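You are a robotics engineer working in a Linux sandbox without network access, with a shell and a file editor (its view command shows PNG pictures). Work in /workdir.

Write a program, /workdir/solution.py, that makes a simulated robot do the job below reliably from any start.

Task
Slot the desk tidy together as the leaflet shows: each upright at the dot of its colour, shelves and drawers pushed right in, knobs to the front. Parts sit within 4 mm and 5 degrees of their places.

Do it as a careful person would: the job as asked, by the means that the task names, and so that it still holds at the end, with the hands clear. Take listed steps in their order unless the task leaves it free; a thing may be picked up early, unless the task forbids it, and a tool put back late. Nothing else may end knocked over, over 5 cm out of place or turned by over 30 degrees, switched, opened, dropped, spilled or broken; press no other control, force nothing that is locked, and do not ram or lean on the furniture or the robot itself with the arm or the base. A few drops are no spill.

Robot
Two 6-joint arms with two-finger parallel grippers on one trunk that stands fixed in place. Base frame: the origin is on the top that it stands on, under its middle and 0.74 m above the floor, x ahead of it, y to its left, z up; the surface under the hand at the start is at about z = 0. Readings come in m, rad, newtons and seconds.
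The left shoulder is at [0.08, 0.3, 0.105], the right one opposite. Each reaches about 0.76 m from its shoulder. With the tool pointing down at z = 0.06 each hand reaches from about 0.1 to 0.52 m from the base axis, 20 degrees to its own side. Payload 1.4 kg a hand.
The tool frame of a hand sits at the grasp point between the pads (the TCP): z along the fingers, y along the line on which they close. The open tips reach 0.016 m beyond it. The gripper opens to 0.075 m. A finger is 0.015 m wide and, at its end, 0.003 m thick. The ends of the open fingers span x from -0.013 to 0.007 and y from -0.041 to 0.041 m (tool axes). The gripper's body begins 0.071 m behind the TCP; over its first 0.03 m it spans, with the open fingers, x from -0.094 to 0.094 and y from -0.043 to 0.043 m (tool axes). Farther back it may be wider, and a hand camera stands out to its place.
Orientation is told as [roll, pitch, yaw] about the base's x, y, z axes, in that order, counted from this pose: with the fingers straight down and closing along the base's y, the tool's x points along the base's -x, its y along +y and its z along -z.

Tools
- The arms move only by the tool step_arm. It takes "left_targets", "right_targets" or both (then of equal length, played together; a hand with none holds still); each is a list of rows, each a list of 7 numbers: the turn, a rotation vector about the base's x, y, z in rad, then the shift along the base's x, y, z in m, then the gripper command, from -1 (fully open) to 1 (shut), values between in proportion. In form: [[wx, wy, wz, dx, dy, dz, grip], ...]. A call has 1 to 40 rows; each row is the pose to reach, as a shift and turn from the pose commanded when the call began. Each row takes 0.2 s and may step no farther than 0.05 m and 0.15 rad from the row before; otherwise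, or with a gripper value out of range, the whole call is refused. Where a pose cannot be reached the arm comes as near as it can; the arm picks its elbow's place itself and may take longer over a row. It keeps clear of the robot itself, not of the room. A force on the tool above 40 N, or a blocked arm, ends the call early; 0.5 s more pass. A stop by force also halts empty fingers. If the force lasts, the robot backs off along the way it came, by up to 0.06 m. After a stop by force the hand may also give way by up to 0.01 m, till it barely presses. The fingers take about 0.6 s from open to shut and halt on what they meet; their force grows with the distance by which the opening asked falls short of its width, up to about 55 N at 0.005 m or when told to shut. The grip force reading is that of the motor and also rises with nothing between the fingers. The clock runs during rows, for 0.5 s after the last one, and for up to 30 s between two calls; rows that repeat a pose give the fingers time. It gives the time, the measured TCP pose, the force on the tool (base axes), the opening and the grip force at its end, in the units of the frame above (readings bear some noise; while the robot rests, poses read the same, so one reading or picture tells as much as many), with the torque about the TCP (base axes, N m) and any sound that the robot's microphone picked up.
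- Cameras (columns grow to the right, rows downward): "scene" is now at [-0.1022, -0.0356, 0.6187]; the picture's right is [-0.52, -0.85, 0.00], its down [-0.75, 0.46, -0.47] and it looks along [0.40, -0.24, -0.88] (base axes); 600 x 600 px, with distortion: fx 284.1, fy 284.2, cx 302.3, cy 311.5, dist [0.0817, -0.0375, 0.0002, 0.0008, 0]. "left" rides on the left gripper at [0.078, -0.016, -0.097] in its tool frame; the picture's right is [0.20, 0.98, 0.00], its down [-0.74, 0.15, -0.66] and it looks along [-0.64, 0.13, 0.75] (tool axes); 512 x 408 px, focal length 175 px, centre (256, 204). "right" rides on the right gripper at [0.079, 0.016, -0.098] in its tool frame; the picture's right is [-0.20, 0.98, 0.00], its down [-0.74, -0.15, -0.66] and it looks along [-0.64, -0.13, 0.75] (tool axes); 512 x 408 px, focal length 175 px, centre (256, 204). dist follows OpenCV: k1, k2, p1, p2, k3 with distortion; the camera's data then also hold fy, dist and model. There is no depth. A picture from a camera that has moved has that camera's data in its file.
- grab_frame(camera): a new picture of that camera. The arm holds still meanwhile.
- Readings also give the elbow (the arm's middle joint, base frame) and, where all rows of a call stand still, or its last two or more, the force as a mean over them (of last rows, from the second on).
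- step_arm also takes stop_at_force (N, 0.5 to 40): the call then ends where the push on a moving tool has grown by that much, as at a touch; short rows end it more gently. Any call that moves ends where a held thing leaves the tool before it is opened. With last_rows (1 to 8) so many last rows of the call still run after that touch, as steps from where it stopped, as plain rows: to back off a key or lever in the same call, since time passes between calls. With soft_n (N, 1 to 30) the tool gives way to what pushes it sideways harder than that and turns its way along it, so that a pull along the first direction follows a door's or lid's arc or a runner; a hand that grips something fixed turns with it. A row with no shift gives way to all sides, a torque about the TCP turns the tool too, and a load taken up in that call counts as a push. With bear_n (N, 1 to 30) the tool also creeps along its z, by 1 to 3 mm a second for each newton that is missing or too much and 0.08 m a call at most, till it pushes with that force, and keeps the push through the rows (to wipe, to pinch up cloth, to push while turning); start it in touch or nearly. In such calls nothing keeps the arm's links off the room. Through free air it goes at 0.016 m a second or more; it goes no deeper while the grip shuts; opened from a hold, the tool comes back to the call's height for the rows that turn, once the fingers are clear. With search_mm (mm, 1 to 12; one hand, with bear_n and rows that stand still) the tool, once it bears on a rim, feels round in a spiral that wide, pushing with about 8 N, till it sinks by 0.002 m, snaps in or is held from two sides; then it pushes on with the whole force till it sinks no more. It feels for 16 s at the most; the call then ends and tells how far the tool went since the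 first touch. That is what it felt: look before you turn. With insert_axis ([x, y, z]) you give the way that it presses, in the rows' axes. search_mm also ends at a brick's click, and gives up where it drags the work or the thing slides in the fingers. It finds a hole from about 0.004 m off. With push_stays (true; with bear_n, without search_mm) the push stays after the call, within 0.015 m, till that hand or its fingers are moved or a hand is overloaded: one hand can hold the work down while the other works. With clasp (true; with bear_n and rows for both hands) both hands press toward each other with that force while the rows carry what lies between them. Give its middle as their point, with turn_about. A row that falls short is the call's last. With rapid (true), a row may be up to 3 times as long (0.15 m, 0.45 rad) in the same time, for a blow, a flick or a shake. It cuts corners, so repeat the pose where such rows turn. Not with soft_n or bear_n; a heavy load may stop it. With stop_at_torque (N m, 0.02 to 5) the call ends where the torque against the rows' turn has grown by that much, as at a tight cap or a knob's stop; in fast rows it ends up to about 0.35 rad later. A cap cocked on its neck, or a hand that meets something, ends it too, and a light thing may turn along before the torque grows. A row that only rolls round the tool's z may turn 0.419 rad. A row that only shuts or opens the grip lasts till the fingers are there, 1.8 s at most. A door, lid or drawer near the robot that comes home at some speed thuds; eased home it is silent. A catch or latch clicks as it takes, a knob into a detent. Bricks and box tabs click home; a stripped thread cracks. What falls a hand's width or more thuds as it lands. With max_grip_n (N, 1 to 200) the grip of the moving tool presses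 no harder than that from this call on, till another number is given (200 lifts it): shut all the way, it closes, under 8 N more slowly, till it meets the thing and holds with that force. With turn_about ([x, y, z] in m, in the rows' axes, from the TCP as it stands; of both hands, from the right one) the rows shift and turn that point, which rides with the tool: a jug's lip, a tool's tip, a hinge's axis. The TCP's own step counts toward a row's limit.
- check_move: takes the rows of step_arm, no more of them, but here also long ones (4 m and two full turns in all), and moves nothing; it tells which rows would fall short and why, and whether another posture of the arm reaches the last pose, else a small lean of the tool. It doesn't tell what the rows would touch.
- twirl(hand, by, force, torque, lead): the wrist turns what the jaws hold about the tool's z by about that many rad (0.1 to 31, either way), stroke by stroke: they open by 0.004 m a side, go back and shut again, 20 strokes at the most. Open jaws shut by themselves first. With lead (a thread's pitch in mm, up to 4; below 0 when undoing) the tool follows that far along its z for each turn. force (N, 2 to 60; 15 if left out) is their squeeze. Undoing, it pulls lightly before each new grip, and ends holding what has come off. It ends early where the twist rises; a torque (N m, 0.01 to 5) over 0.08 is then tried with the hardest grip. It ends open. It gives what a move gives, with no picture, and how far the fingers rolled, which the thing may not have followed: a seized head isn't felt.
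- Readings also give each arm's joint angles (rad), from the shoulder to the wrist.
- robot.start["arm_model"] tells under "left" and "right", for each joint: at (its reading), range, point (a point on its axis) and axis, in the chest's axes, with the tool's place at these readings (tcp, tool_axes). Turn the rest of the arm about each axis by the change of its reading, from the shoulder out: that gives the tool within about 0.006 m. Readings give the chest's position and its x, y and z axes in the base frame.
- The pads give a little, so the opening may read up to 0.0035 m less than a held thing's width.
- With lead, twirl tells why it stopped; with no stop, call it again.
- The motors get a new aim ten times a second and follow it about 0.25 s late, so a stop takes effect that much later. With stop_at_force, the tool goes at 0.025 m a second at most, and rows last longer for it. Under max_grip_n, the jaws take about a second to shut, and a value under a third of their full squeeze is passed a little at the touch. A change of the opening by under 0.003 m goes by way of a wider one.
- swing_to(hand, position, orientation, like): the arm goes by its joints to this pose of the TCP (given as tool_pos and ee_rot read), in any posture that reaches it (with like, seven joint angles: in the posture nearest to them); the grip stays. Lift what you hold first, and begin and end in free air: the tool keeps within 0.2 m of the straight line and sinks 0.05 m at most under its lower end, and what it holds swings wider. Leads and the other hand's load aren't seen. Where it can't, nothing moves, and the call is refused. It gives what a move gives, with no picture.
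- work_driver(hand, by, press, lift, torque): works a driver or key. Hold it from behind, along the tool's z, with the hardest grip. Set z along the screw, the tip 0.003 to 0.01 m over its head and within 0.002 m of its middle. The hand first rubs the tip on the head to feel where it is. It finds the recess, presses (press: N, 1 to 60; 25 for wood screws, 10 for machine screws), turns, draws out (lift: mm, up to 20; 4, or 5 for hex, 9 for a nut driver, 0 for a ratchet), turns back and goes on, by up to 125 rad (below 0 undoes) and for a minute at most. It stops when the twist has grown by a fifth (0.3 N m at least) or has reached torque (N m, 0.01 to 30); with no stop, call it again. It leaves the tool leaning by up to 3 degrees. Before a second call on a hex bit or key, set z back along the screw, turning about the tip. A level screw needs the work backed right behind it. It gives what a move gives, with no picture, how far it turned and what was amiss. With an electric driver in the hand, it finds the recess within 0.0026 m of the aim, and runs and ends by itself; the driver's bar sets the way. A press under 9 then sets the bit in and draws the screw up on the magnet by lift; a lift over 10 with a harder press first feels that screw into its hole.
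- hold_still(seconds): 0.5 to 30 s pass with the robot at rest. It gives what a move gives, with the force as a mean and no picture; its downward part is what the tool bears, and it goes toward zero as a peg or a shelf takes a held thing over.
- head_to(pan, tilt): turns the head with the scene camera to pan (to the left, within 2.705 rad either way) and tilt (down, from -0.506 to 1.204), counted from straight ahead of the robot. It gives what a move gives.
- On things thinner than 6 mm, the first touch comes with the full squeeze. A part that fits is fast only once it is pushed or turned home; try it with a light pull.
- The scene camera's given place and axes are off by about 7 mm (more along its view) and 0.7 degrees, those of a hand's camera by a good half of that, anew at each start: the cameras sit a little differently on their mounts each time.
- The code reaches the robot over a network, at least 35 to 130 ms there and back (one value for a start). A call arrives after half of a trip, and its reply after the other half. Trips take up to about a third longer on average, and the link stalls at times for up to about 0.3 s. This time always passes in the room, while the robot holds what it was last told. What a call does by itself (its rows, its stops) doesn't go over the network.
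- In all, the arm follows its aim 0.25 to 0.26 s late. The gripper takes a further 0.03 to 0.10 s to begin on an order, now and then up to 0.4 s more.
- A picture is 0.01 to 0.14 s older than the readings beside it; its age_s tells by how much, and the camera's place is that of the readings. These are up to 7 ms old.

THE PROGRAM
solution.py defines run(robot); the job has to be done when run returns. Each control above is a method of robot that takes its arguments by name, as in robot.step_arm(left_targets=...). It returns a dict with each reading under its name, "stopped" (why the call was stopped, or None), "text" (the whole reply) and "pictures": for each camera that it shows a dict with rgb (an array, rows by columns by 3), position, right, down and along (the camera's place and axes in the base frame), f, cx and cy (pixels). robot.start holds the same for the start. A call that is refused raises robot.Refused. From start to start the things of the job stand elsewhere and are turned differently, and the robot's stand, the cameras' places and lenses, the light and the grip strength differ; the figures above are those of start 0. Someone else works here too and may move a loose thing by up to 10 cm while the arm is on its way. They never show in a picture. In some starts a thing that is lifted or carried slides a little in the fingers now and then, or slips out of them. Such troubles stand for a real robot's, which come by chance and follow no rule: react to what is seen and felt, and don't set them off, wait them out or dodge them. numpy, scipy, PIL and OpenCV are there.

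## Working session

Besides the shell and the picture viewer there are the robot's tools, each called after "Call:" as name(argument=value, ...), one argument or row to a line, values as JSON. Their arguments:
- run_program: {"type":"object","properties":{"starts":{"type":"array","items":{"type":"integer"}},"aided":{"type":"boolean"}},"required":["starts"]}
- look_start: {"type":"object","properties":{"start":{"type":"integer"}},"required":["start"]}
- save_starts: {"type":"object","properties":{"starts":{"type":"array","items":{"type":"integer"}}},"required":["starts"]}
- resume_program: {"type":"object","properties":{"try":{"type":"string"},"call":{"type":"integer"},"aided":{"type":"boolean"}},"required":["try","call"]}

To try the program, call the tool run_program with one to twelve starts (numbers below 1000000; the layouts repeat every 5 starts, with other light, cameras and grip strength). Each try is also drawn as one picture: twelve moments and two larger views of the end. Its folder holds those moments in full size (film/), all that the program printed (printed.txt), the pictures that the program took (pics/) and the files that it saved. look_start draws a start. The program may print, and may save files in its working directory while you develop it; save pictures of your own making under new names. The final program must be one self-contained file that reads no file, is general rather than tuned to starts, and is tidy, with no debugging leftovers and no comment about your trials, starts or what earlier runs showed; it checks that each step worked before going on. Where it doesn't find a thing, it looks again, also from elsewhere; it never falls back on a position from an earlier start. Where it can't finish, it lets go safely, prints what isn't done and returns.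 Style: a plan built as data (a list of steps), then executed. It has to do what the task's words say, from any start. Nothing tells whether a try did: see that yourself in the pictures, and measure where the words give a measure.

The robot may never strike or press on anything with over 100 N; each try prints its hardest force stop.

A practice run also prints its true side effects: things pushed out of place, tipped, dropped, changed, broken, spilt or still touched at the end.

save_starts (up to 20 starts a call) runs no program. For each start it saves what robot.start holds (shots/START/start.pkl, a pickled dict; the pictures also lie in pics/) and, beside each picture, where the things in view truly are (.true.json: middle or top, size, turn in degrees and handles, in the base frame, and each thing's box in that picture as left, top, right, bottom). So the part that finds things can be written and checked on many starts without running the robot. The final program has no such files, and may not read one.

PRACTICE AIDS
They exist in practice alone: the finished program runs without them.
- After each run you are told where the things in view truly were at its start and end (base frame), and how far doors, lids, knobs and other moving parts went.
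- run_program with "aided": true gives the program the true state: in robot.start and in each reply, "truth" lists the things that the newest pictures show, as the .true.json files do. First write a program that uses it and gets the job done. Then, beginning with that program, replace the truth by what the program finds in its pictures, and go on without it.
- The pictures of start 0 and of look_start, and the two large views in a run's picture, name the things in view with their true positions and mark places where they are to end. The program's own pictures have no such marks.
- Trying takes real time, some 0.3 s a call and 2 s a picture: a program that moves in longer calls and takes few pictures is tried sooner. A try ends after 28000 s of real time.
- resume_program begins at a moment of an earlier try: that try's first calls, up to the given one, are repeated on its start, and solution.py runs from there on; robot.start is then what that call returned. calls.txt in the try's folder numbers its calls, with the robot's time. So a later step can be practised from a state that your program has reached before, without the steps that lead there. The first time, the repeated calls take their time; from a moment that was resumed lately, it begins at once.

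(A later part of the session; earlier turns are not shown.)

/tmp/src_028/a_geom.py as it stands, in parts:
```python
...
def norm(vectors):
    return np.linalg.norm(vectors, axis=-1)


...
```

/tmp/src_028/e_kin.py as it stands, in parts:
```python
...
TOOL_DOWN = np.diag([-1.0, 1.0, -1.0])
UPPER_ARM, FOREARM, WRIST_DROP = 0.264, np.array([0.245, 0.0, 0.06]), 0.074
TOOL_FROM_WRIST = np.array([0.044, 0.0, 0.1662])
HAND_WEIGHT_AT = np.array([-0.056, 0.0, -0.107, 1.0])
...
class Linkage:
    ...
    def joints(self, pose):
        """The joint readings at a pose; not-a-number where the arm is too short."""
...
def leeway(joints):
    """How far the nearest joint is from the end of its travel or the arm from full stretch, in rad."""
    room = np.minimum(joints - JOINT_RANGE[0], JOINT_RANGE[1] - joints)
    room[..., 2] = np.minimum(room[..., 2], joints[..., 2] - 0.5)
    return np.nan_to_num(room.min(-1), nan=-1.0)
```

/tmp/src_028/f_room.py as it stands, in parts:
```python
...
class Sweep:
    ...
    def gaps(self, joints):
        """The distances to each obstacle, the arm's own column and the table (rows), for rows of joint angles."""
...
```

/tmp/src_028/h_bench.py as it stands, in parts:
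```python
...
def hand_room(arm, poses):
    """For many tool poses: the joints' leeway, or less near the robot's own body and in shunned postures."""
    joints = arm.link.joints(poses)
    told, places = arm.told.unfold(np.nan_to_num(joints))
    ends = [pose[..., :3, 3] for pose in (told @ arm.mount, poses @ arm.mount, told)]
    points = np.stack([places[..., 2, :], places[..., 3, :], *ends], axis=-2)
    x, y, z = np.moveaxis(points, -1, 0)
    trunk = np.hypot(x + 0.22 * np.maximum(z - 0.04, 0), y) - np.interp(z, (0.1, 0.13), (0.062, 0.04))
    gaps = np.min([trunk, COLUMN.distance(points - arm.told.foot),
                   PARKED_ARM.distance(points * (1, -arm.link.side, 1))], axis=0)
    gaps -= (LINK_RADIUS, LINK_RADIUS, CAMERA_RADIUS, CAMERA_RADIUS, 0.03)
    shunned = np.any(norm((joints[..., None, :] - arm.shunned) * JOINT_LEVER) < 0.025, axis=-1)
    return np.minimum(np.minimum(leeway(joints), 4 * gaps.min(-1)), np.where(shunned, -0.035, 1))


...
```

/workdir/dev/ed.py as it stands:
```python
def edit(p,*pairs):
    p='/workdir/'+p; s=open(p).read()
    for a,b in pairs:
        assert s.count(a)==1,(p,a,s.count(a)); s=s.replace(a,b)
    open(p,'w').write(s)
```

```bash
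cd /workdir; cat dev/h6.py dev/h7.py dev/stubs.sh dev/rnd.sh; cat src/n_run.py; cat src/j_kinds.py
```

```text
STUB=1
exec(open('/workdir/dev/lib.py').read())
debug=lambda *a: None
b=bench(0); b.zones=[leaflet_zone(-0.55,-0.15)]
for p in ((.33,.249,5),(.328,.246,0),(.325,.245,-7.5),(.339,.246,-15),(.329,.267,-7),(.321,-.376,-174),(.31,-.371,-172.5),(.295,.15,0),(.25,.15,-7),(.37,.09,-90)):
    P=on_table(p[0],p[1],p[2]*DEG)[None]
    print(p,' '.join('%5.2f/%5.2f'%tuple(fittings(b,s,P).max((1,2))) for s in FITTINGS[7:]))
STUB=1
exec(open('/workdir/dev/lib.py').read())
import collections,os,re
rows=[]
for d in sorted(glob.glob('/workdir/runs/01[5-9]_*')+glob.glob('/workdir/runs/02[0-8]_*')):
    if not os.path.exists(d+'/trace.pkl'): continue
    T=pickle.load(open(d+'/trace.pkl','rb')); ts=np.array([e['t'] for e in T]); cur=None
    for l in open(d+'/debug.txt'):
        w=l.split()
        if len(w)>2 and w[1]=='STEP': step=int(w[2]); cur=None
        if len(w)>2 and w[1]=='gripped': cur=None
        if '== tuck' in l:
            if cur is None:
                e=T[min(np.searchsorted(ts,float(w[0]))+3,len(T)-1)]; q=e['reading']; P=Linkage(e['hand']).pose(q)
                cur=[d[-11:],step,e['hand'],round(512-516*np.cos((q[2]-.24)/2)),round(np.arccos(-P[2,2])/DEG),0,round(q[3],2),round(q[4],2)]; rows.append(cur)
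            cur[5]+=1
for name,steps in (('board',[2]),('upright',[3,4,5,6]),('rail',[7]),('panel',[8]),('shelf',[9,10,11]),('drawer',[12,13,14])):
    out=[]
    for lo,hi in ((-9,25),(25,50),(50,100),(100,200),(200,999)):
        n=[r[5] for r in rows if r[1] in steps and lo<=r[3]<hi]
        out.append(f'{lo}-{hi}: n={len(n)} mean={np.mean(n or 0):.2f} >=4:{sum(k>=4 for k in n)}')
    print(name,' | '.join(out))
for r in rows:
    if r[5]>=4: print(r)
for name,steps in (('shelf',[9,10,11]),('drawer',[12,13,14])):
    print(name,[(lo,len(n),round(np.mean(n or 0),2)) for lo in range(0,60,10) for n in [[r[5] for r in rows if r[1] in steps and lo<=r[4]<lo+10]]])
#!/bin/bash
cd /workdir/dev
echo "${STARTS:-0 6 2 3 4}" | tr ' ' '\n' | OMP_NUM_THREADS=1 OPENBLAS_NUM_THREADS=1 xargs -P2 -I{} sh -c "python3 stub.py {} $* > /tmp/s{}.txt 2>&1"
for n in ${STARTS:-0 6 2 3 4}; do echo "--- $n: poses tried $(grep -c 'base pose' /tmp/s$n.txt)"; grep "base pose" /tmp/s$n.txt | tail -1 | cut -c1-170; grep -E "Stopped|cpu|Error|File|together|route failed" /tmp/s$n.txt | cut -c1-150 | tail -5; done
#!/bin/bash
# rnd.sh first last : whole job, kinematic, on random layouts
export OMP_NUM_THREADS=1 OPENBLAS_NUM_THREADS=1 RND=1; mkdir -p /tmp/r; cd /workdir/dev; cp ../solution.py /tmp/r/solution.py; export SOL=/tmp/r/solution.py
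for s in ${SEEDS:-$(seq $1 $2)}; do if [ $((s%4)) = 0 ]; then echo 0 $s -0.4; elif [ $((s%8)) = 1 ]; then echo 3 $s -0.2; elif [ $((s%16)) = 7 ]; then echo 3 $s 0.15; else echo 3 $s 0; fi; done | xargs -P${P:-2} -L1 sh -c 'timeout 240 python3 -u stub.py $0 $1 $2 > /tmp/r/$1.txt 2>&1'
# ---------------------------------------------------------------- the plan

def fitting(title, parts, kind, home):
    return Step(title, fit_part, parts, kind, home)


FITTINGS = [
    fitting("stand the back board in the base", ("back board",), BOARD, at(y=BOARD_Y)),
    *[fitting(f"stand the {colour} upright at its dot", (colour + " upright",), UPRIGHT, at(x))
      for colour, x in SLOT_X.items()],
    fitting("slot the panda rail over the uprights", ("panda rail",), RAIL, at(0, RAIL_Y, 120)),
    fitting("slide the lemon panel down the middle", ("lemon panel",), PANEL, at(0, PANEL_Y, 20)),
    fitting("push in the left shelf", SHELVES, SHELF, at(-66.5, -3, SHELF_LEVELS[0] + 0.3)),
    fitting("push in the lower right shelf", SHELVES, SHELF, at(66.5, -3, SHELF_LEVELS[0] + 0.3)),
    fitting("push in the upper right shelf", SHELVES, SHELF, at(66.5, -3, SHELF_LEVELS[1] + 0.3)),
    fitting("push in the pink drawer", ("pink drawer",), DRAWER, at(-66.5, -3, 20)),
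    fitting("push in the mint drawer", ("mint drawer",), DRAWER, at(66.5, -3, 20)),
    fitting("push in the purple drawer", ("purple drawer",), DRAWER, at(66.5, -3, SHELF_LEVELS[0] + 6.1)),
]

PLAN = [
    Step("find the parts", survey),
    Step("set the base down within reach", place_base),
    *FITTINGS,
    Step("check the shelves and drawers", check_slides),
    Step("press the back board upright", right_board, kind=BOARD_TOP, home=at(y=BOARD_Y)),
]


# ---------------------------------------------------------------- carrying it out

def recover(bench, step):
    """After trouble: gets hands and things into a state from which a step can begin anew."""
    hold = bench.hold
    if hold and hold.is_firm and (hold.kind in (SHELF, DRAWER) or not hold.depth):
        put_away(bench)
    with suppress(Trouble):
        if bench.hold and not hold.is_firm:
            spot = hold.part.middle
            release(bench, *hold.origin)
            seek(bench, hold.part, spot)
        elif hold is None and step.action is place_base:
            for thing in bench.carried(Ground):
                seek(bench, thing)
            for root in bench.standing():
                bench.inspect(root)
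        elif hold is None and step not in bench.fitted:
            for part in bench.loose(step.parts):
                seek(bench, part)
    bench.stand_back()
    if step is FITTINGS[0] and bench.hold is None and not bench.fitted:
        place_base(bench, step)


def attempt(bench, step):
    for tries_left in (3, 2, 1, 0):
        try:
            return step.action(bench, step)
        except Trouble as trouble:
            if not tries_left:
                raise
            print(f"Trying again to {step.title}: {trouble}.")
            debug("TROUBLE", trouble)
            recover(bench, step)


def let_go(bench):
    """Puts away what a hand still holds, and takes both hands clear."""
    if bench.hold:
        put_away(bench)
    if bench.hold and not bench.hold.is_firm:
        with suppress(Trouble):
            release(bench, *bench.hold.origin)
    for arm in bench.arms:
        with suppress(Trouble):
            bench.park(arm)


def run(robot):
    bench = Bench(robot)
    for number, step in enumerate(PLAN):
        try:
            debug("STEP", number, step.title, checkpoint(bench, number))
            attempt(bench, step)
        except Trouble as trouble:
            let_go(bench)
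            print(f"Stopped: {trouble}. Not done:", "; ".join(step.title for step in PLAN[number:]))
            return
    print("The desk tidy is together.")
# ---------------------------------------------------------------- how each kind of part is held and fitted

@dataclass(frozen=True, eq=False)
class Grip:
    """The tool's pose on a part, the fingers' opening round it and on it (mm), the most that it is worth,
    and the direction in which the open fingers come off."""

    pose: np.ndarray
    opening: float
    thickness: float
    worth: float = 0.25
    way_out: tuple = (0, 0, 1)


@dataclass(frozen=True, eq=False)
class Kind:
    """Lengths are in mm, angles in degrees and forces in N; poses and points are in the part's own frame.

    grips serve for fitting the part, spare_grips and waists only for moving it; lift takes it out of its holder.
    end is the middle of the end that goes in first, with x across the part's thickness, y along the end and
    z the way in. half is that end's half size, depth the way from the slot's mouth to home, and least_hold
    how far it has to be in before it is let go. push_at is where the fingertips push it home.
    The rest tells a Tuck how to go about it: which corners may lead, how the part is tilted and set in from
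    the walls, from how far it comes, how it touches and pushes, and how it is shifted in each new try.
    """

    grips: list
    lift: float
    end: np.ndarray = None
    half: tuple = (0, 0)
    depth: float = 0
    least_hold: float = 0
    run_up: float = 6
    stand_off: float = 0
    corners: tuple = ((1, 1), (-1, -1), (1, -1), (-1, 1))
    tilt: tuple = (6, 0)
    inset: tuple = (3, 0)
    backing: float = 0
    weigh: float = 0
    touch: tuple = (1.5, 1.5)
    force: float = 1.5
    wiggle: float = 0.7
    push_at: tuple = None
    spare_grips: tuple = ()
    waists: tuple = ()
    offsets: tuple = (0, 0, -1, 1, 1, -1, 0, 0)
    straddle: float = 0

    @property
    def slides_level(self):
        return abs(self.end[2, 2]) < 0.5


def end_frame(point, across, way):
    return at(*point) @ frame(np.c_[across, cross(way, across), way])


def plate_grips(opening, *rows):
    """Grips from above on a plate that faces y, looking along it either way: (offset, height, lean)."""
    return [Grip(grip_pose((side * x, 0, z), 90 - 90 * side, lean), opening, 6)
            for x, z, lean in rows for side in (1, -1)]


def tip_grips(point, leans, *sizes, facing=90):
    """Grips told by the point where the fingertips come."""
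    return [Grip(grip_pose(point, facing, lean) @ at(z=-16), *sizes) for lean in leans]


def waists(axis, thickness, *points):
    """Places at which a part is so thick along an axis, and may be pinched from any side."""
    return [(axis, thickness, point) for point in points]


@cache
def pinches(kind, shape):
    """The grips on a part's waists with which the open hand stays off the part."""
    grips = []
    for (axis, thickness, point), lean, roll in product(kind.waists, np.arange(0, 360, 22.5) * DEG, (0, np.pi)):
        opening, depth = min(thickness + 20, 75), 3 - 6 * min(abs(np.sin(lean)), abs(np.cos(lean)))
        pose = end_frame(point, np.roll(axis, -1), np.roll(axis, 1)) @ spin(y=lean) @ spin(z=roll) @ at(z=depth - 16)
        edges = np.concatenate([apply(inverse(pose @ at(z=-back)), shape.points) for back in (0, 10, 25)])
        if min(hull.distance(edges).min() for hull in gripper_hulls(opening)) > 2 * MM:
            grips.append(Grip(pose, opening, thickness, 0.25 * (opening - thickness) / 20 + 0.05, tuple(-pose[:3, 2])))
    return grips


def slot_grips(x, y, leans, *sizes):
    """Grips on the base with the fingers in two of its slots."""
    return [Grip(grip_pose((x, side * y - 3, 24), -90 * side, lean), *sizes) for lean in leans for side in (-1, 1)]


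BASE = Kind(
    grips=slot_grips(0, 0, (0, 12, 22, 30, -15), 69, 64) + slot_grips(-66.5, 0, (0, 15, -15), 56, 51, 0.06)
    + slot_grips(66.5, 0, (0, 15, -15), 56, 51, 0.06),
    lift=25)

BOARD = Kind(
    grips=plate_grips(24, (-10, 92, 12), (-10, 92, 0), (-10, 92, 25), (-10, 108, 38), (-10, 108, -12), (-10, 108, 50),
                      (-50, 92, 12), (-50, 108, 38)),
    lift=26, end=end_frame((0, 0, 6), Y, -Z), half=(3, 80), depth=14, least_hold=14, tilt=(7, 3), inset=(3, 4),
    push_at=(0, 0, 124), waists=waists(Y, 6, *grid((-78, 0, 78), [0], (35, 100))))

BOARD_TOP = replace(BOARD, end=end_frame((0, -3, 116), X, -Y), depth=6, force=1, push_at=(0, 3, 118))

UPRIGHT = Kind(
    grips=[Grip(grip_pose((0, y, z), facing, lean), 24, 9) for y, z, facing, lean in (
        (-8, 122, 90, 12), (-8, 124, 90, 0), (-12, 118, 90, 25), (-15, 115, 90, 37), (-20, 110, 90, 50),
        (-25, 105, 90, 62), (8, 126, -90, 0), (8, 126, -90, 15), (8, 126, -90, 30))],
    lift=26, end=end_frame((0, -3, 6), X, -Z), half=(4.5, 33), depth=14, least_hold=14, stand_off=25,
    corners=((1, 1), (-1, 1)), tilt=(7, 7), backing=6, wiggle=1.2, push_at=(0, 9, 148),
    waists=waists(Y, 66, (0, -3, 10)) + waists(X, 9, *grid([0], (-22, 22), (35, 83)), (0, 0, 126)))

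RAIL = Kind(
    grips=plate_grips(24, (0, 48, 15), (0, 48, 0), (-10, 42, 15), (0, 48, 30), (0, 48, 45), (0, 50, 55), (0, 35, 0),
                      (0, 35, 12), (-60, 32, 30), (-60, 32, 45)),
    lift=26, end=end_frame((0, 0, 14), Y, -Z), half=(3, 100), depth=14, least_hold=12, run_up=20, tilt=(8, 0),
    wiggle=0.5, push_at=(0, 0, 66), offsets=(0, 2, -2, 0, -3.5, 3.5, 1, -1), straddle=14,
    waists=waists(Z, 40, *grid((-66, 66), [0], [20])) + waists(Y, 6, *grid((-70, 0, 70), [0], [20])))

PANEL = Kind(
    grips=plate_grips(22, (0, 56, 28), (-10, 58, 15), (-15, 45, 15), (-15, 45, 30), (-22, 68, 0), (0, 56, 45),
                      (-20, 34, 15), (8, 35, 0), (0, 35, 10)),
    lift=26, end=end_frame((0, 0, 0), Y, -Z), half=(3, 35), depth=103, least_hold=25, run_up=8, corners=((1, 1),),
    tilt=(1.5, 0), inset=(2, 0), touch=(-1, 0), push_at=(0, 0, 62),
    waists=waists(X, 70, (0, 0, 12), (0, 0, 37)) + waists(Z, 63, (0, 0, 31.5))
    + waists(Y, 6, *grid((-18, 18), [0], (18, 52))))

SHELF = Kind(
    grips=[grip for lean, y in ((25, -39), (15, -39), (35, -37), (5, -38), (45, -34.5))
           for grip in tip_grips((0, y, -5), [lean], 72, 57)],
    lift=22, end=end_frame((0, 45, 3), -Z, Y), half=(3, 28.5), depth=90, least_hold=22, corners=((1, 1), (-1, 1)),
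    tilt=(7, 0), touch=(3, 1), force=1, wiggle=1.2, push_at=(0, -45, 3),
    spare_grips=tip_grips((0, 38, -2), (0, -15, 15, -30), 72, 57)
    + tip_grips((0, 0, 2), (0, 15, 30, -15), 72, 57, 0.03),
    waists=waists(X, 57, *grid([0], (-28, 0, 28), [3])) + waists(Z, 6, *grid((-12, 12), (-28, 28), [3])))

DRAWER = Kind(
    grips=tip_grips((0, -32, 8), (25, 35, 15, 45, 5), 68, 49),
    lift=22, end=end_frame((0, 44, 17.5), X, Y), half=(24.5, 17.5), depth=89, least_hold=34, corners=((1, 1), (-1, 1)),
    tilt=(6, 6), inset=(2, 5), weigh=0.8, touch=(4, 0.6), force=1, push_at=(0, -56, 18),
    spare_grips=tip_grips((0, 0, 8), (0, 20, -20, 40), 68, 49) + tip_grips((0, 30, 8), (0, -20, -35), 68, 49)
    + [grip for x in (-23, 23) for grip in tip_grips((x, 0, 19), (0, 20, -20, 40), 16, 3, 0.05)]
    + [grip for facing in (0, 180) for grip in tip_grips((0, 42.5, 22), (0, 20, 35), 16, 3, 0.05, facing=facing)],
    waists=waists(X, 49, *grid([0], (-28, 0, 28), [17])) + waists(Z, 35, *grid((-12, 12), (-28, 28), [17.5])))


@dataclass(frozen=True, eq=False)
class Step:
    """One line of the plan: an action, and for a part: which ones would do, their kind and the home in the base."""

    title: str
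    action: object
    parts: tuple = ()
    kind: Kind = None
    home: np.ndarray = None

    @cached_property
    def mouth(self):
        """Where the part's leading end enters, in the base's frame."""
        return self.home @ self.kind.end @ at(z=-self.kind.depth)

    def seat(self, depth, corner=(0, 0)):
        """The part's pose in the base at some depth, tilted so that a corner leads."""
        tilt = np.multiply(self.kind.tilt, corner) * DEG
        return self.mouth @ at(z=depth) @ spin(tilt[1], -tilt[0]) @ inverse(self.kind.end)

    def depth_of(self, seat):
        """How far in the middle of the leading end is, for a pose of the part in the base."""
        return (inverse(self.mouth) @ seat @ self.kind.end)[2, 3] / MM
```

```bash
cd /workdir; cp -r src /tmp/src_029; cd dev; cat > p_tmp.py <<'EOF'
from ed import edit
edit('src/h_bench.py',
('''    """For many tool poses: the joints' leeway, or less near the robot's own body and in shunned postures."""''',
 '''    """For many tool poses: the joints' leeway, or less far out, near the robot's body and in shunned postures."""'''),
('''    return np.minimum(np.minimum(leeway(joints), 4 * gaps.min(-1)), np.where(shunned, -0.035, 1))
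''',
'''    slack = FULL_STRETCH - norm(places[..., 2, :] - places[..., 0, :])
    slack = np.where(np.isnan(joints[..., 2]), 0, slack)
    return np.min([leeway(joints), 5 * slack, 4 * gaps.min(-1), np.where(shunned, -0.035, 1)], axis=0)
'''))
edit('src/e_kin.py',
('''UPPER_ARM, FOREARM, WRIST_DROP = 0.264, np.array([0.245, 0.0, 0.06]), 0.074
''','''UPPER_ARM, FOREARM, WRIST_DROP, FULL_STRETCH = 0.264, np.array([0.245, 0.0, 0.06]), 0.074, 0.512
'''))
EOF
python3 p_tmp.py; cd ..; sed -i '/slack = np.where(np.isnan(joints\[..., 2\]), 0, slack)/d' src/h_bench.py; sed -n 17,31p src/h_bench.py; dev/build.sh dev/e4.py; python3 dev/h6.py; dev/stubs.sh; for n in 0 6 2 3 4; do grep -E "base pose|carry" /tmp/s$n.txt | cut -c1-200; done
```

```text
def hand_room(arm, poses):
    """For many tool poses: the joints' leeway, or less far out, near the robot's body and in shunned postures."""
    joints = arm.link.joints(poses)
    told, places = arm.told.unfold(np.nan_to_num(joints))
    ends = [pose[..., :3, 3] for pose in (told @ arm.mount, poses @ arm.mount, told)]
    points = np.stack([places[..., 2, :], places[..., 3, :], *ends], axis=-2)
    x, y, z = np.moveaxis(points, -1, 0)
    trunk = np.hypot(x + 0.22 * np.maximum(z - 0.04, 0), y) - np.interp(z, (0.1, 0.13), (0.062, 0.04))
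    gaps = np.min([trunk, COLUMN.distance(points - arm.told.foot),
                   PARKED_ARM.distance(points * (1, -arm.link.side, 1))], axis=0)
    gaps -= (LINK_RADIUS, LINK_RADIUS, CAMERA_RADIUS, CAMERA_RADIUS, 0.03)
    shunned = np.any(norm((joints[..., None, :] - arm.shunned) * JOINT_LEVER) < 0.025, axis=-1)
    slack = FULL_STRETCH - norm(places[..., 2, :] - places[..., 0, :])
    return np.min([leeway(joints), 5 * slack, 4 * gaps.min(-1), np.where(shunned, -0.035, 1)], axis=0)

(0.33, 0.249, 5) -0.35/ 0.37 -0.09/ 0.06 -0.00/-1.00 -0.43/ 0.37 -0.18/ 0.10 -0.08/ 0.03
(0.328, 0.246, 0) -0.29/ 0.33 -0.04/ 0.16  0.05/ 0.07 -0.38/ 0.33 -0.13/ 0.20 -0.03/ 0.12
(0.325, 0.245, -7.5) -0.18/ 0.29  0.04/ 0.28  0.14/ 0.19 -0.30/ 0.29 -0.05/ 0.32  0.06/ 0.24
(0.339, 0.246, -15) -0.02/ 0.24  0.16/ 0.32  0.17/ 0.23 -0.15/ 0.24  0.07/ 0.37  0.18/ 0.29
(0.329, 0.267, -7) -0.12/ 0.25  0.09/ 0.18  0.18/ 0.09 -0.25/ 0.25  0.00/ 0.22  0.11/ 0.15
(0.321, -0.376, -174) -1.00/ 0.36 -0.07/ 0.26 -1.00/ 0.20 -1.00/ 0.29  0.03/ 0.10 -1.00/ 0.23
(0.31, -0.371, -172.5) -1.00/ 0.37  0.03/ 0.21 -1.00/ 0.18 -1.00/ 0.28  0.06/ 0.07 -0.02/ 0.17
(0.295, 0.15, 0) -0.57/ 0.48 -0.29/ 0.57 -0.21/ 0.47 -0.63/ 0.52 -0.36/ 0.62 -0.27/ 0.53
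(0.25, 0.15, -7) -0.60/ 0.33 -0.29/ 0.55 -0.21/ 0.55 -0.66/ 0.31 -0.37/ 0.55 -0.28/ 0.55
(0.37, 0.09, -90)  0.33/ 0.07  0.37/ 0.38  0.34/ 0.31  0.31/ 0.09  0.17/ 0.23  0.37/ 0.41
--- 0: poses tried 1
  32.4 base pose [ 310.   -371.22   -0.     -0.     -0.   -172.5 ] 0.011 [0.22 0.23 0.23 0.25 0.16 0.22 0.23 0.25 0.21 0.16 0.25 0.09 0.08]
The desk tidy is together.
cpu 35.76968502998352 sim 1097.8000000000009 looks 149 calls 409
--- 6: poses tried 1
  41.0 base pose [340.    89.84  -0.     0.     0.   -75.  ] 0.011 [0.17 0.12 0.22 0.23 0.23 0.16 0.14 0.16 0.16 0.15 0.11 0.2  0.25]
The desk tidy is together.
cpu 36.98004126548767 sim 1245.4000000000015 looks 154 calls 441
--- 2: poses tried 1
  42.0 base pose [370.    87.84  -0.     0.     0.   -90.  ] 0.032 [0.12 0.14 0.14 0.21 0.23 0.09 0.13 0.21 0.21 0.21 0.08 0.11 0.22]
The desk tidy is together.
cpu 34.27984166145325 sim 1104.8000000000025 looks 159 calls 423
--- 3: poses tried 1
  41.8 base pose [385.    81.89  -0.     0.     0.   -90.  ] 0.012 [0.1  0.1  0.1  0.23 0.23 0.1  0.12 0.25 0.25 0.25 0.16 0.14 0.25]
The desk tidy is together.
cpu 35.55732321739197 sim 1134.2000000000019 looks 159 calls 427
--- 4: poses tried 1
  43.4 base pose [310.    89.13   0.     0.     0.     0.  ] 0.031 [0.22 0.23 0.11 0.21 0.16 0.23 0.25 0.08 0.08 0.08 0.16 0.25 0.25]
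The desk tidy is together.
cpu 36.803991079330444 sim 1183.6000000000026 looks 159 calls 438
  32.4 base pose [ 310.   -371.22   -0.     -0.     -0.   -172.5 ] 0.011 [0.22 0.23 0.23 0.25 0.16 0.22 0.23 0.25 0.21 0.16 0.25 0.09 0.08]
  32.4 carry right 0.19 [ 310.   -371.22   -0.     -0.     -0.   -172.5 ]
  41.0 base pose [340.    89.84  -0.     0.     0.   -75.  ] 0.011 [0.17 0.12 0.22 0.23 0.23 0.16 0.14 0.16 0.16 0.15 0.11 0.2  0.25]
  41.0 carry left 0.25 [340.    89.84  -0.     0.     0.   -75.  ]
  42.0 base pose [370.    87.84  -0.     0.     0.   -90.  ] 0.032 [0.12 0.14 0.14 0.21 0.23 0.09 0.13 0.21 0.21 0.21 0.08 0.11 0.22]
  42.0 carry left 0.25 [370.    87.84  -0.     0.     0.   -90.  ]
  41.8 base pose [385.    81.89  -0.     0.     0.   -90.  ] 0.012 [0.1  0.1  0.1  0.23 0.23 0.1  0.12 0.25 0.25 0.25 0.16 0.14 0.25]
  41.8 carry left 0.25 [385.    81.89  -0.     0.     0.   -90.  ]
  43.4 base pose [310.    89.13   0.     0.     0.     0.  ] 0.031 [0.22 0.23 0.11 0.21 0.16 0.23 0.25 0.08 0.08 0.08 0.16 0.25 0.25]
  43.4 carry right 0.18 [310.    89.13   0.     0.     0.     0.  ]
```

Call:
run_program(
  starts=[135,90,145,150,155,160,165,170],
)

```text
start 135: the program ran to its end; ended at 1519 s after 824 calls; force stops 0; side effects: none; picture: runs/030_start135/film.png
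truly, at the start (base frame, m): desk tidy base middle [0.257, -0.309, 0.01], turned -95.0 degrees; red-dot upright middle [0.324, -0.508, 0.077], turned -90.0 degrees; yellow-dot upright middle [0.324, -0.584, 0.077], turned -90.0 degrees; green-dot upright middle [0.324, -0.47, 0.077], turned -90.0 degrees; blue-dot upright middle [0.324, -0.546, 0.077], turned -90.0 degrees; back board middle [0.456, -0.064, 0.065], turned -93.0 degrees; panda rail middle [0.42, -0.063, 0.039], turned -93.0 degrees; lemon panel middle [0.384, -0.061, 0.042], turned -93.0 degrees; small shelf board middle [0.134, 0.071, 0.017], turned -65.0 degrees; small shelf board middle [0.171, -0.009, 0.017], turned -65.0 degrees; small shelf board middle [0.209, -0.088, 0.017], turned -65.0 degrees; pink mini drawer middle [0.18, -0.607, 0.018], turned -117.0 degrees; green mini drawer middle [0.194, -0.76, 0.018], turned -120.0 degrees; purple mini drawer middle [0.452, -0.693, 0.018], turned -85.0 degrees; short board holder middle [0.327, -0.527, 0.01], turned -90.0 degrees; long board holder middle [0.42, -0.063, 0.01], turned -93.0 degrees
truly, at the end (base frame, m): desk tidy base middle [0.313, 0.214, 0.01], turned -30.0 degrees; red-dot upright middle [0.228, 0.26, 0.077], turned -30.0 degrees; yellow-dot upright middle [0.28, 0.23, 0.077], turned -30.0 degrees; green-dot upright middle [0.344, 0.193, 0.077], turned -30.0 degrees; blue-dot upright middle [0.395, 0.163, 0.077], turned -30.0 degrees; back board middle [0.336, 0.254, 0.065], turned -30.0 degrees; panda rail middle [0.42, -0.064, 0.039], turned -93.0 degrees; lemon panel middle [0.384, -0.062, 0.042], turned -93.0 degrees; small shelf board middle [0.134, 0.071, 0.017], turned -65.0 degrees; small shelf board middle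 [0.171, -0.009, 0.017], turned -65.0 degrees; small shelf board middle [0.209, -0.088, 0.017], turned -65.0 degrees; pink mini drawer middle [0.18, -0.607, 0.018], turned -117.0 degrees; purple mini drawer middle [0.452, -0.693, 0.018], turned -85.0 degrees
Trying again to slot the panda rail over the uprights: the panda rail does not go in.
Trying again to slot the panda rail over the uprights: the panda rail does not go in.
Trying again to slot the panda rail over the uprights: the panda rail does not go in.
Stopped: the panda rail does not go in. Not done: slot the panda rail over the uprights; slide the lemon panel down the middle; push in the left shelf; push in the lower right shelf; push in the upper right shelf; push in the pink drawer; push in the mint drawer; push in the purple drawer; check the shelves and drawers; press the back board upright

start 90: the program ran to its end; ended at 1780 s after 850 calls; force stops 0; side effects: none; picture: runs/030_start90/film.png
truly, at the start (base frame, m): desk tidy base middle [0.257, -0.309, 0.01], turned -95.0 degrees; red-dot upright middle [0.324, -0.508, 0.077], turned -90.0 degrees; yellow-dot upright middle [0.324, -0.584, 0.077], turned -90.0 degrees; green-dot upright middle [0.324, -0.47, 0.077], turned -90.0 degrees; blue-dot upright middle [0.324, -0.546, 0.077], turned -90.0 degrees; back board middle [0.456, -0.064, 0.065], turned -93.0 degrees; panda rail middle [0.42, -0.063, 0.039], turned -93.0 degrees; lemon panel middle [0.384, -0.061, 0.042], turned -93.0 degrees; small shelf board middle [0.134, 0.071, 0.017], turned -65.0 degrees; small shelf board middle [0.171, -0.009, 0.017], turned -65.0 degrees; small shelf board middle [0.209, -0.088, 0.017], turned -65.0 degrees; pink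 mini drawer middle [0.18, -0.607, 0.018], turned -117.0 degrees; green mini drawer middle [0.194, -0.76, 0.018], turned -120.0 degrees; purple mini drawer middle [0.452, -0.693, 0.018], turned -85.0 degrees; short board holder middle [0.327, -0.527, 0.01], turned -90.0 degrees; long board holder middle [0.42, -0.063, 0.01], turned -93.0 degrees
truly, at the end (base frame, m): desk tidy base middle [0.323, -0.369, 0.01], turned -173.0 degrees; red-dot upright middle [0.418, -0.354, 0.077], turned -173.0 degrees; yellow-dot upright middle [0.358, -0.361, 0.077], turned -173.0 degrees; green-dot upright middle [0.286, -0.37, 0.077], turned -173.0 degrees; blue-dot upright middle [0.226, -0.378, 0.077], turned -172.0 degrees; back board middle [0.328, -0.414, 0.065], turned -173.0 degrees; panda rail middle [0.326, -0.394, 0.154], turned -173.0 degrees; lemon panel middle [0.318, -0.329, 0.057], turned -173.0 degrees; small shelf board middle [0.256, -0.375, 0.106], turned -173.0 degrees; small shelf board middle [0.257, -0.375, 0.061], turned -173.0 degrees; small shelf board middle [0.388, -0.358, 0.061], turned -173.0 degrees; pink mini drawer middle [0.388, -0.353, 0.038], turned -173.0 degrees; green mini drawer middle [0.256, -0.369, 0.038], turned -174.0 degrees; purple mini drawer middle [0.255, -0.37, 0.082], turned -173.0 degrees
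The desk tidy is together.

start 145: the program ran to its end; ended at 1991 s after 881 calls; force stops 0; side effects: none; picture: runs/030_start145/film.png
truly, at the start (base frame, m): desk tidy base middle [0.257, -0.309, 0.01], turned -95.0 degrees; red-dot upright middle [0.324, -0.507, 0.077], turned -90.0 degrees; yellow-dot upright middle [0.324, -0.583, 0.077], turned -90.0 degrees; green-dot upright middle [0.324, -0.468, 0.077], turned -90.0 degrees; blue-dot upright middle [0.324, -0.545, 0.077], turned -90.0 degrees; back board middle [0.456, -0.064, 0.065], turned -93.0 degrees; panda rail middle [0.42, -0.063, 0.039], turned -93.0 degrees; lemon panel middle [0.384, -0.061, 0.042], turned -93.0 degrees; small shelf board middle [0.134, 0.071, 0.017], turned -65.0 degrees; small shelf board middle [0.171, -0.009, 0.017], turned -65.0 degrees; small shelf board middle [0.209, -0.088, 0.017], turned -65.0 degrees; pink mini drawer middle [0.18, -0.607, 0.018], turned -117.0 degrees; green mini drawer middle [0.194, -0.76, 0.018], turned -120.0 degrees; purple mini drawer middle [0.452, -0.693, 0.018], turned -85.0 degrees; short board holder middle [0.327, -0.526, 0.01], turned -90.0 degrees; long board holder middle [0.42, -0.063, 0.01], turned -93.0 degrees
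truly, at the end (base frame, m): desk tidy base middle [0.322, -0.373, 0.01], turned -172.0 degrees; red-dot upright middle [0.417, -0.356, 0.077], turned -172.0 degrees; yellow-dot upright middle [0.357, -0.365, 0.077], turned -172.0 degrees; green-dot upright middle [0.285, -0.375, 0.077], turned -172.0 degrees; blue-dot upright middle [0.226, -0.384, 0.077], turned -172.0 degrees; back board middle [0.328, -0.418, 0.065], turned -172.0 degrees; panda rail middle [0.325, -0.398, 0.154], turned -172.0 degrees; lemon panel middle [0.316, -0.333, 0.057], turned -172.0 degrees; small shelf board middle [0.256, -0.38, 0.106], turned -172.0 degrees; small shelf board middle [0.256, -0.38, 0.061], turned -172.0 degrees; small shelf board middle [0.387, -0.361, 0.061], turned -172.0 degrees; pink mini drawer middle [0.386, -0.354, 0.038], turned -172.0 degrees; green mini drawer middle [0.254, -0.374, 0.038], turned -171.0 degrees; purple mini drawer middle [0.255, -0.373, 0.082], turned -173.0 degrees
Trying again to find the parts: not found: purple drawer.
The desk tidy is together.

start 150: the program ran to its end; ended at 1577 s after 752 calls; force stops 0; side effects: none; picture: runs/030_start150/film.png
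truly, at the start (base frame, m): desk tidy base middle [0.257, -0.309, 0.01], turned -95.0 degrees; red-dot upright middle [0.324, -0.507, 0.077], turned -90.0 degrees; yellow-dot upright middle [0.324, -0.583, 0.077], turned -90.0 degrees; green-dot upright middle [0.324, -0.469, 0.077], turned -90.0 degrees; blue-dot upright middle [0.324, -0.545, 0.077], turned -90.0 degrees; back board middle [0.456, -0.064, 0.065], turned -93.0 degrees; panda rail middle [0.42, -0.063, 0.039], turned -93.0 degrees; lemon panel middle [0.384, -0.061, 0.042], turned -93.0 degrees; small shelf board middle [0.134, 0.071, 0.017], turned -65.0 degrees; small shelf board middle [0.171, -0.009, 0.017], turned -65.0 degrees; small shelf board middle [0.209, -0.088, 0.017], turned -65.0 degrees; pink mini drawer middle [0.18, -0.607, 0.018], turned -117.0 degrees; green mini drawer middle [0.194, -0.76, 0.018], turned -120.0 degrees; purple mini drawer middle [0.452, -0.693, 0.018], turned -85.0 degrees; short board holder middle [0.327, -0.526, 0.01], turned -90.0 degrees; long board holder middle [0.42, -0.063, 0.01], turned -93.0 degrees
truly, at the end (base frame, m): desk tidy base middle [0.325, -0.375, 0.01], turned -158.0 degrees; red-dot upright middle [0.413, -0.337, 0.077], turned -158.0 degrees; yellow-dot upright middle [0.358, -0.359, 0.077], turned -158.0 degrees; green-dot upright middle [0.29, -0.386, 0.077], turned -158.0 degrees; blue-dot upright middle [0.234, -0.409, 0.077], turned -158.0 degrees; back board middle [0.341, -0.418, 0.065], turned -158.0 degrees; panda rail middle [0.334, -0.398, 0.154], turned -158.0 degrees; lemon panel middle [0.31, -0.338, 0.057], turned -158.0 degrees; small shelf board middle [0.262, -0.396, 0.106], turned -158.0 degrees; small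 shelf board middle [0.262, -0.398, 0.061], turned -158.0 degrees; small shelf board middle [0.386, -0.348, 0.061], turned -158.0 degrees; pink mini drawer middle [0.382, -0.34, 0.038], turned -159.0 degrees; green mini drawer middle [0.194, -0.76, 0.018], turned -120.0 degrees; purple mini drawer middle [0.452, -0.693, 0.018], turned -85.0 degrees
Trying again to push in the upper right shelf: the right arm was stopped on its way.
Trying again to push in the mint drawer: no hand can bring the mint drawer to its place.
Trying again to push in the mint drawer: no hand can bring the mint drawer to its place.
Trying again to push in the mint drawer: no hand can bring the mint drawer to its place.
Stopped: no hand can bring the mint drawer to its place. Not done: push in the mint drawer; push in the purple drawer; check the shelves and drawers; press the back board upright

start 155: the program ran to its end; ended at 633 s after 188 calls; force stops 0; side effects: none; picture: runs/030_start155/film.png
truly, at the start (base frame, m): desk tidy base middle [0.257, -0.309, 0.01], turned -95.0 degrees; red-dot upright middle [0.324, -0.507, 0.077], turned -90.0 degrees; yellow-dot upright middle [0.324, -0.583, 0.077], turned -90.0 degrees; green-dot upright middle [0.324, -0.468, 0.077], turned -90.0 degrees; blue-dot upright middle [0.324, -0.545, 0.077], turned -90.0 degrees; back board middle [0.456, -0.064, 0.065], turned -93.0 degrees; panda rail middle [0.42, -0.063, 0.039], turned -93.0 degrees; lemon panel middle [0.384, -0.061, 0.042], turned -93.0 degrees; small shelf board middle [0.134, 0.071, 0.017], turned -65.0 degrees; small shelf board middle [0.171, -0.009, 0.017], turned -65.0 degrees; small shelf board middle [0.209, -0.088, 0.017], turned -65.0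 degrees; pink mini drawer middle [0.18, -0.607, 0.018], turned -117.0 degrees; green mini drawer middle [0.194, -0.76, 0.018], turned -120.0 degrees; purple mini drawer middle [0.452, -0.693, 0.018], turned -85.0 degrees; short board holder middle [0.327, -0.526, 0.01], turned -90.0 degrees; long board holder middle [0.42, -0.063, 0.01], turned -93.0 degrees
truly, at the end (base frame, m): desk tidy base middle [0.257, -0.309, 0.01], turned -95.0 degrees; red-dot upright middle [0.324, -0.507, 0.077], turned -90.0 degrees; yellow-dot upright middle [0.324, -0.583, 0.077], turned -90.0 degrees; green-dot upright middle [0.324, -0.468, 0.077], turned -90.0 degrees; blue-dot upright middle [0.324, -0.545, 0.077], turned -90.0 degrees; back board middle [0.456, -0.064, 0.065], turned -93.0 degrees; panda rail middle [0.42, -0.063, 0.039], turned -93.0 degrees; lemon panel middle [0.384, -0.061, 0.042], turned -93.0 degrees; small shelf board middle [0.134, 0.071, 0.017], turned -65.0 degrees; small shelf board middle [0.171, -0.009, 0.017], turned -65.0 degrees; small shelf board middle [0.209, -0.088, 0.017], turned -65.0 degrees; pink mini drawer middle [0.18, -0.607, 0.018], turned -117.0 degrees; purple mini drawer middle [0.452, -0.693, 0.018], turned -85.0 degrees
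Trying again to find the parts: not found: purple drawer.
Trying again to find the parts: not found: purple drawer.
Trying again to find the parts: not found: purple drawer.
Stopped: not found: purple drawer. Not done: find the parts; set the base down within reach; stand the back board in the base; stand the red upright at its dot; stand the yellow upright at its dot; stand the green upright at its dot; stand the blue upright at its dot; slot the panda rail over the uprights; slide the lemon panel down the middle; push in the left shelf; push in the lower right shelf; push in the upper right shelf; push in the pink drawer; push in the mint drawer; push in the purple drawer; check the shelves and drawers; press the back board upright

start 160: the program ran to its end; ended at 635 s after 188 calls; force stops 0; side effects: none; picture: runs/030_start160/film.png
truly, at the start (base frame, m): desk tidy base middle [0.257, -0.309, 0.01], turned -95.0 degrees; red-dot upright middle [0.324, -0.508, 0.077], turned -90.0 degrees; yellow-dot upright middle [0.324, -0.584, 0.077], turned -90.0 degrees; green-dot upright middle [0.324, -0.47, 0.077], turned -90.0 degrees; blue-dot upright middle [0.324, -0.546, 0.077], turned -90.0 degrees; back board middle [0.456, -0.064, 0.065], turned -93.0 degrees; panda rail middle [0.42, -0.063, 0.039], turned -93.0 degrees; lemon panel middle [0.384, -0.061, 0.042], turned -93.0 degrees; small shelf board middle [0.134, 0.071, 0.017], turned -65.0 degrees; small shelf board middle [0.171, -0.009, 0.017], turned -65.0 degrees; small shelf board middle [0.209, -0.088, 0.017], turned -65.0 degrees; pink mini drawer middle [0.18, -0.607, 0.018], turned -117.0 degrees; green mini drawer middle [0.194, -0.76, 0.018], turned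 -120.0 degrees; purple mini drawer middle [0.452, -0.693, 0.018], turned -85.0 degrees; short board holder middle [0.327, -0.527, 0.01], turned -90.0 degrees; long board holder middle [0.42, -0.063, 0.01], turned -93.0 degrees
truly, at the end (base frame, m): desk tidy base middle [0.257, -0.309, 0.01], turned -95.0 degrees; red-dot upright middle [0.324, -0.508, 0.077], turned -90.0 degrees; yellow-dot upright middle [0.324, -0.584, 0.077], turned -90.0 degrees; green-dot upright middle [0.324, -0.47, 0.077], turned -90.0 degrees; blue-dot upright middle [0.324, -0.546, 0.077], turned -90.0 degrees; back board middle [0.456, -0.064, 0.065], turned -93.0 degrees; panda rail middle [0.42, -0.063, 0.039], turned -93.0 degrees; lemon panel middle [0.384, -0.061, 0.042], turned -93.0 degrees; small shelf board middle [0.134, 0.071, 0.017], turned -65.0 degrees; small shelf board middle [0.171, -0.009, 0.017], turned -65.0 degrees; small shelf board middle [0.209, -0.088, 0.017], turned -65.0 degrees; pink mini drawer middle [0.18, -0.607, 0.018], turned -117.0 degrees; purple mini drawer middle [0.452, -0.693, 0.018], turned -85.0 degrees
Trying again to find the parts: not found: purple drawer.
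Trying again to find the parts: not found: purple drawer.
Trying again to find the parts: not found: purple drawer.
Stopped: not found: purple drawer. Not done: find the parts; set the base down within reach; stand the back board in the base; stand the red upright at its dot; stand the yellow upright at its dot; stand the green upright at its dot; stand the blue upright at its dot; slot the panda rail over the uprights; slide the lemon panel down the middle; push in the left shelf; push in the lower right shelf; push in the upper right shelf; push in the pink drawer; push in the mint drawer; push in the purple drawer; check the shelves and drawers; press the back board upright

start 165: the program ran to its end; ended at 1842 s after 840 calls; force stops 0; side effects: none; picture: runs/030_start165/film.png
truly, at the start (base frame, m): desk tidy base middle [0.257, -0.309, 0.01], turned -95.0 degrees; red-dot upright middle [0.324, -0.508, 0.077], turned -90.0 degrees; yellow-dot upright middle [0.324, -0.583, 0.077], turned -90.0 degrees; green-dot upright middle [0.324, -0.47, 0.077], turned -90.0 degrees; blue-dot upright middle [0.324, -0.545, 0.077], turned -90.0 degrees; back board middle [0.456, -0.064, 0.065], turned -93.0 degrees; panda rail middle [0.42, -0.063, 0.039], turned -93.0 degrees; lemon panel middle [0.384, -0.061, 0.042], turned -93.0 degrees; small shelf board middle [0.134, 0.071, 0.017], turned -65.0 degrees; small shelf board middle [0.171, -0.009, 0.017], turned -65.0 degrees; small shelf board middle [0.209, -0.088, 0.017], turned -65.0 degrees; pink mini drawer middle [0.18, -0.607, 0.018], turned -117.0 degrees; green mini drawer middle [0.194, -0.76, 0.018], turned -120.0 degrees; purple mini drawer middle [0.452, -0.693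, 0.018], turned -85.0 degrees; short board holder middle [0.327, -0.527, 0.01], turned -90.0 degrees; long board holder middle [0.42, -0.063, 0.01], turned -93.0 degrees
truly, at the end (base frame, m): desk tidy base middle [0.326, -0.368, 0.01], turned -172.0 degrees; red-dot upright middle [0.422, -0.352, 0.077], turned -172.0 degrees; yellow-dot upright middle [0.362, -0.36, 0.077], turned -172.0 degrees; green-dot upright middle [0.29, -0.37, 0.077], turned -172.0 degrees; blue-dot upright middle [0.23, -0.379, 0.077], turned -172.0 degrees; back board middle [0.333, -0.413, 0.065], turned -172.0 degrees; panda rail middle [0.33, -0.393, 0.154], turned -172.0 degrees; lemon panel middle [0.321, -0.329, 0.057], turned -172.0 degrees; small shelf board middle [0.261, -0.375, 0.106], turned -172.0 degrees; small shelf board middle [0.261, -0.375, 0.061], turned -172.0 degrees; small shelf board middle [0.392, -0.356, 0.061], turned -172.0 degrees; pink mini drawer middle [0.392, -0.351, 0.038], turned -172.0 degrees; green mini drawer middle [0.259, -0.37, 0.038], turned -172.0 degrees; purple mini drawer middle [0.259, -0.367, 0.082], turned -173.0 degrees
The desk tidy is together.

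start 170: the simulator could not run this start; take another
```

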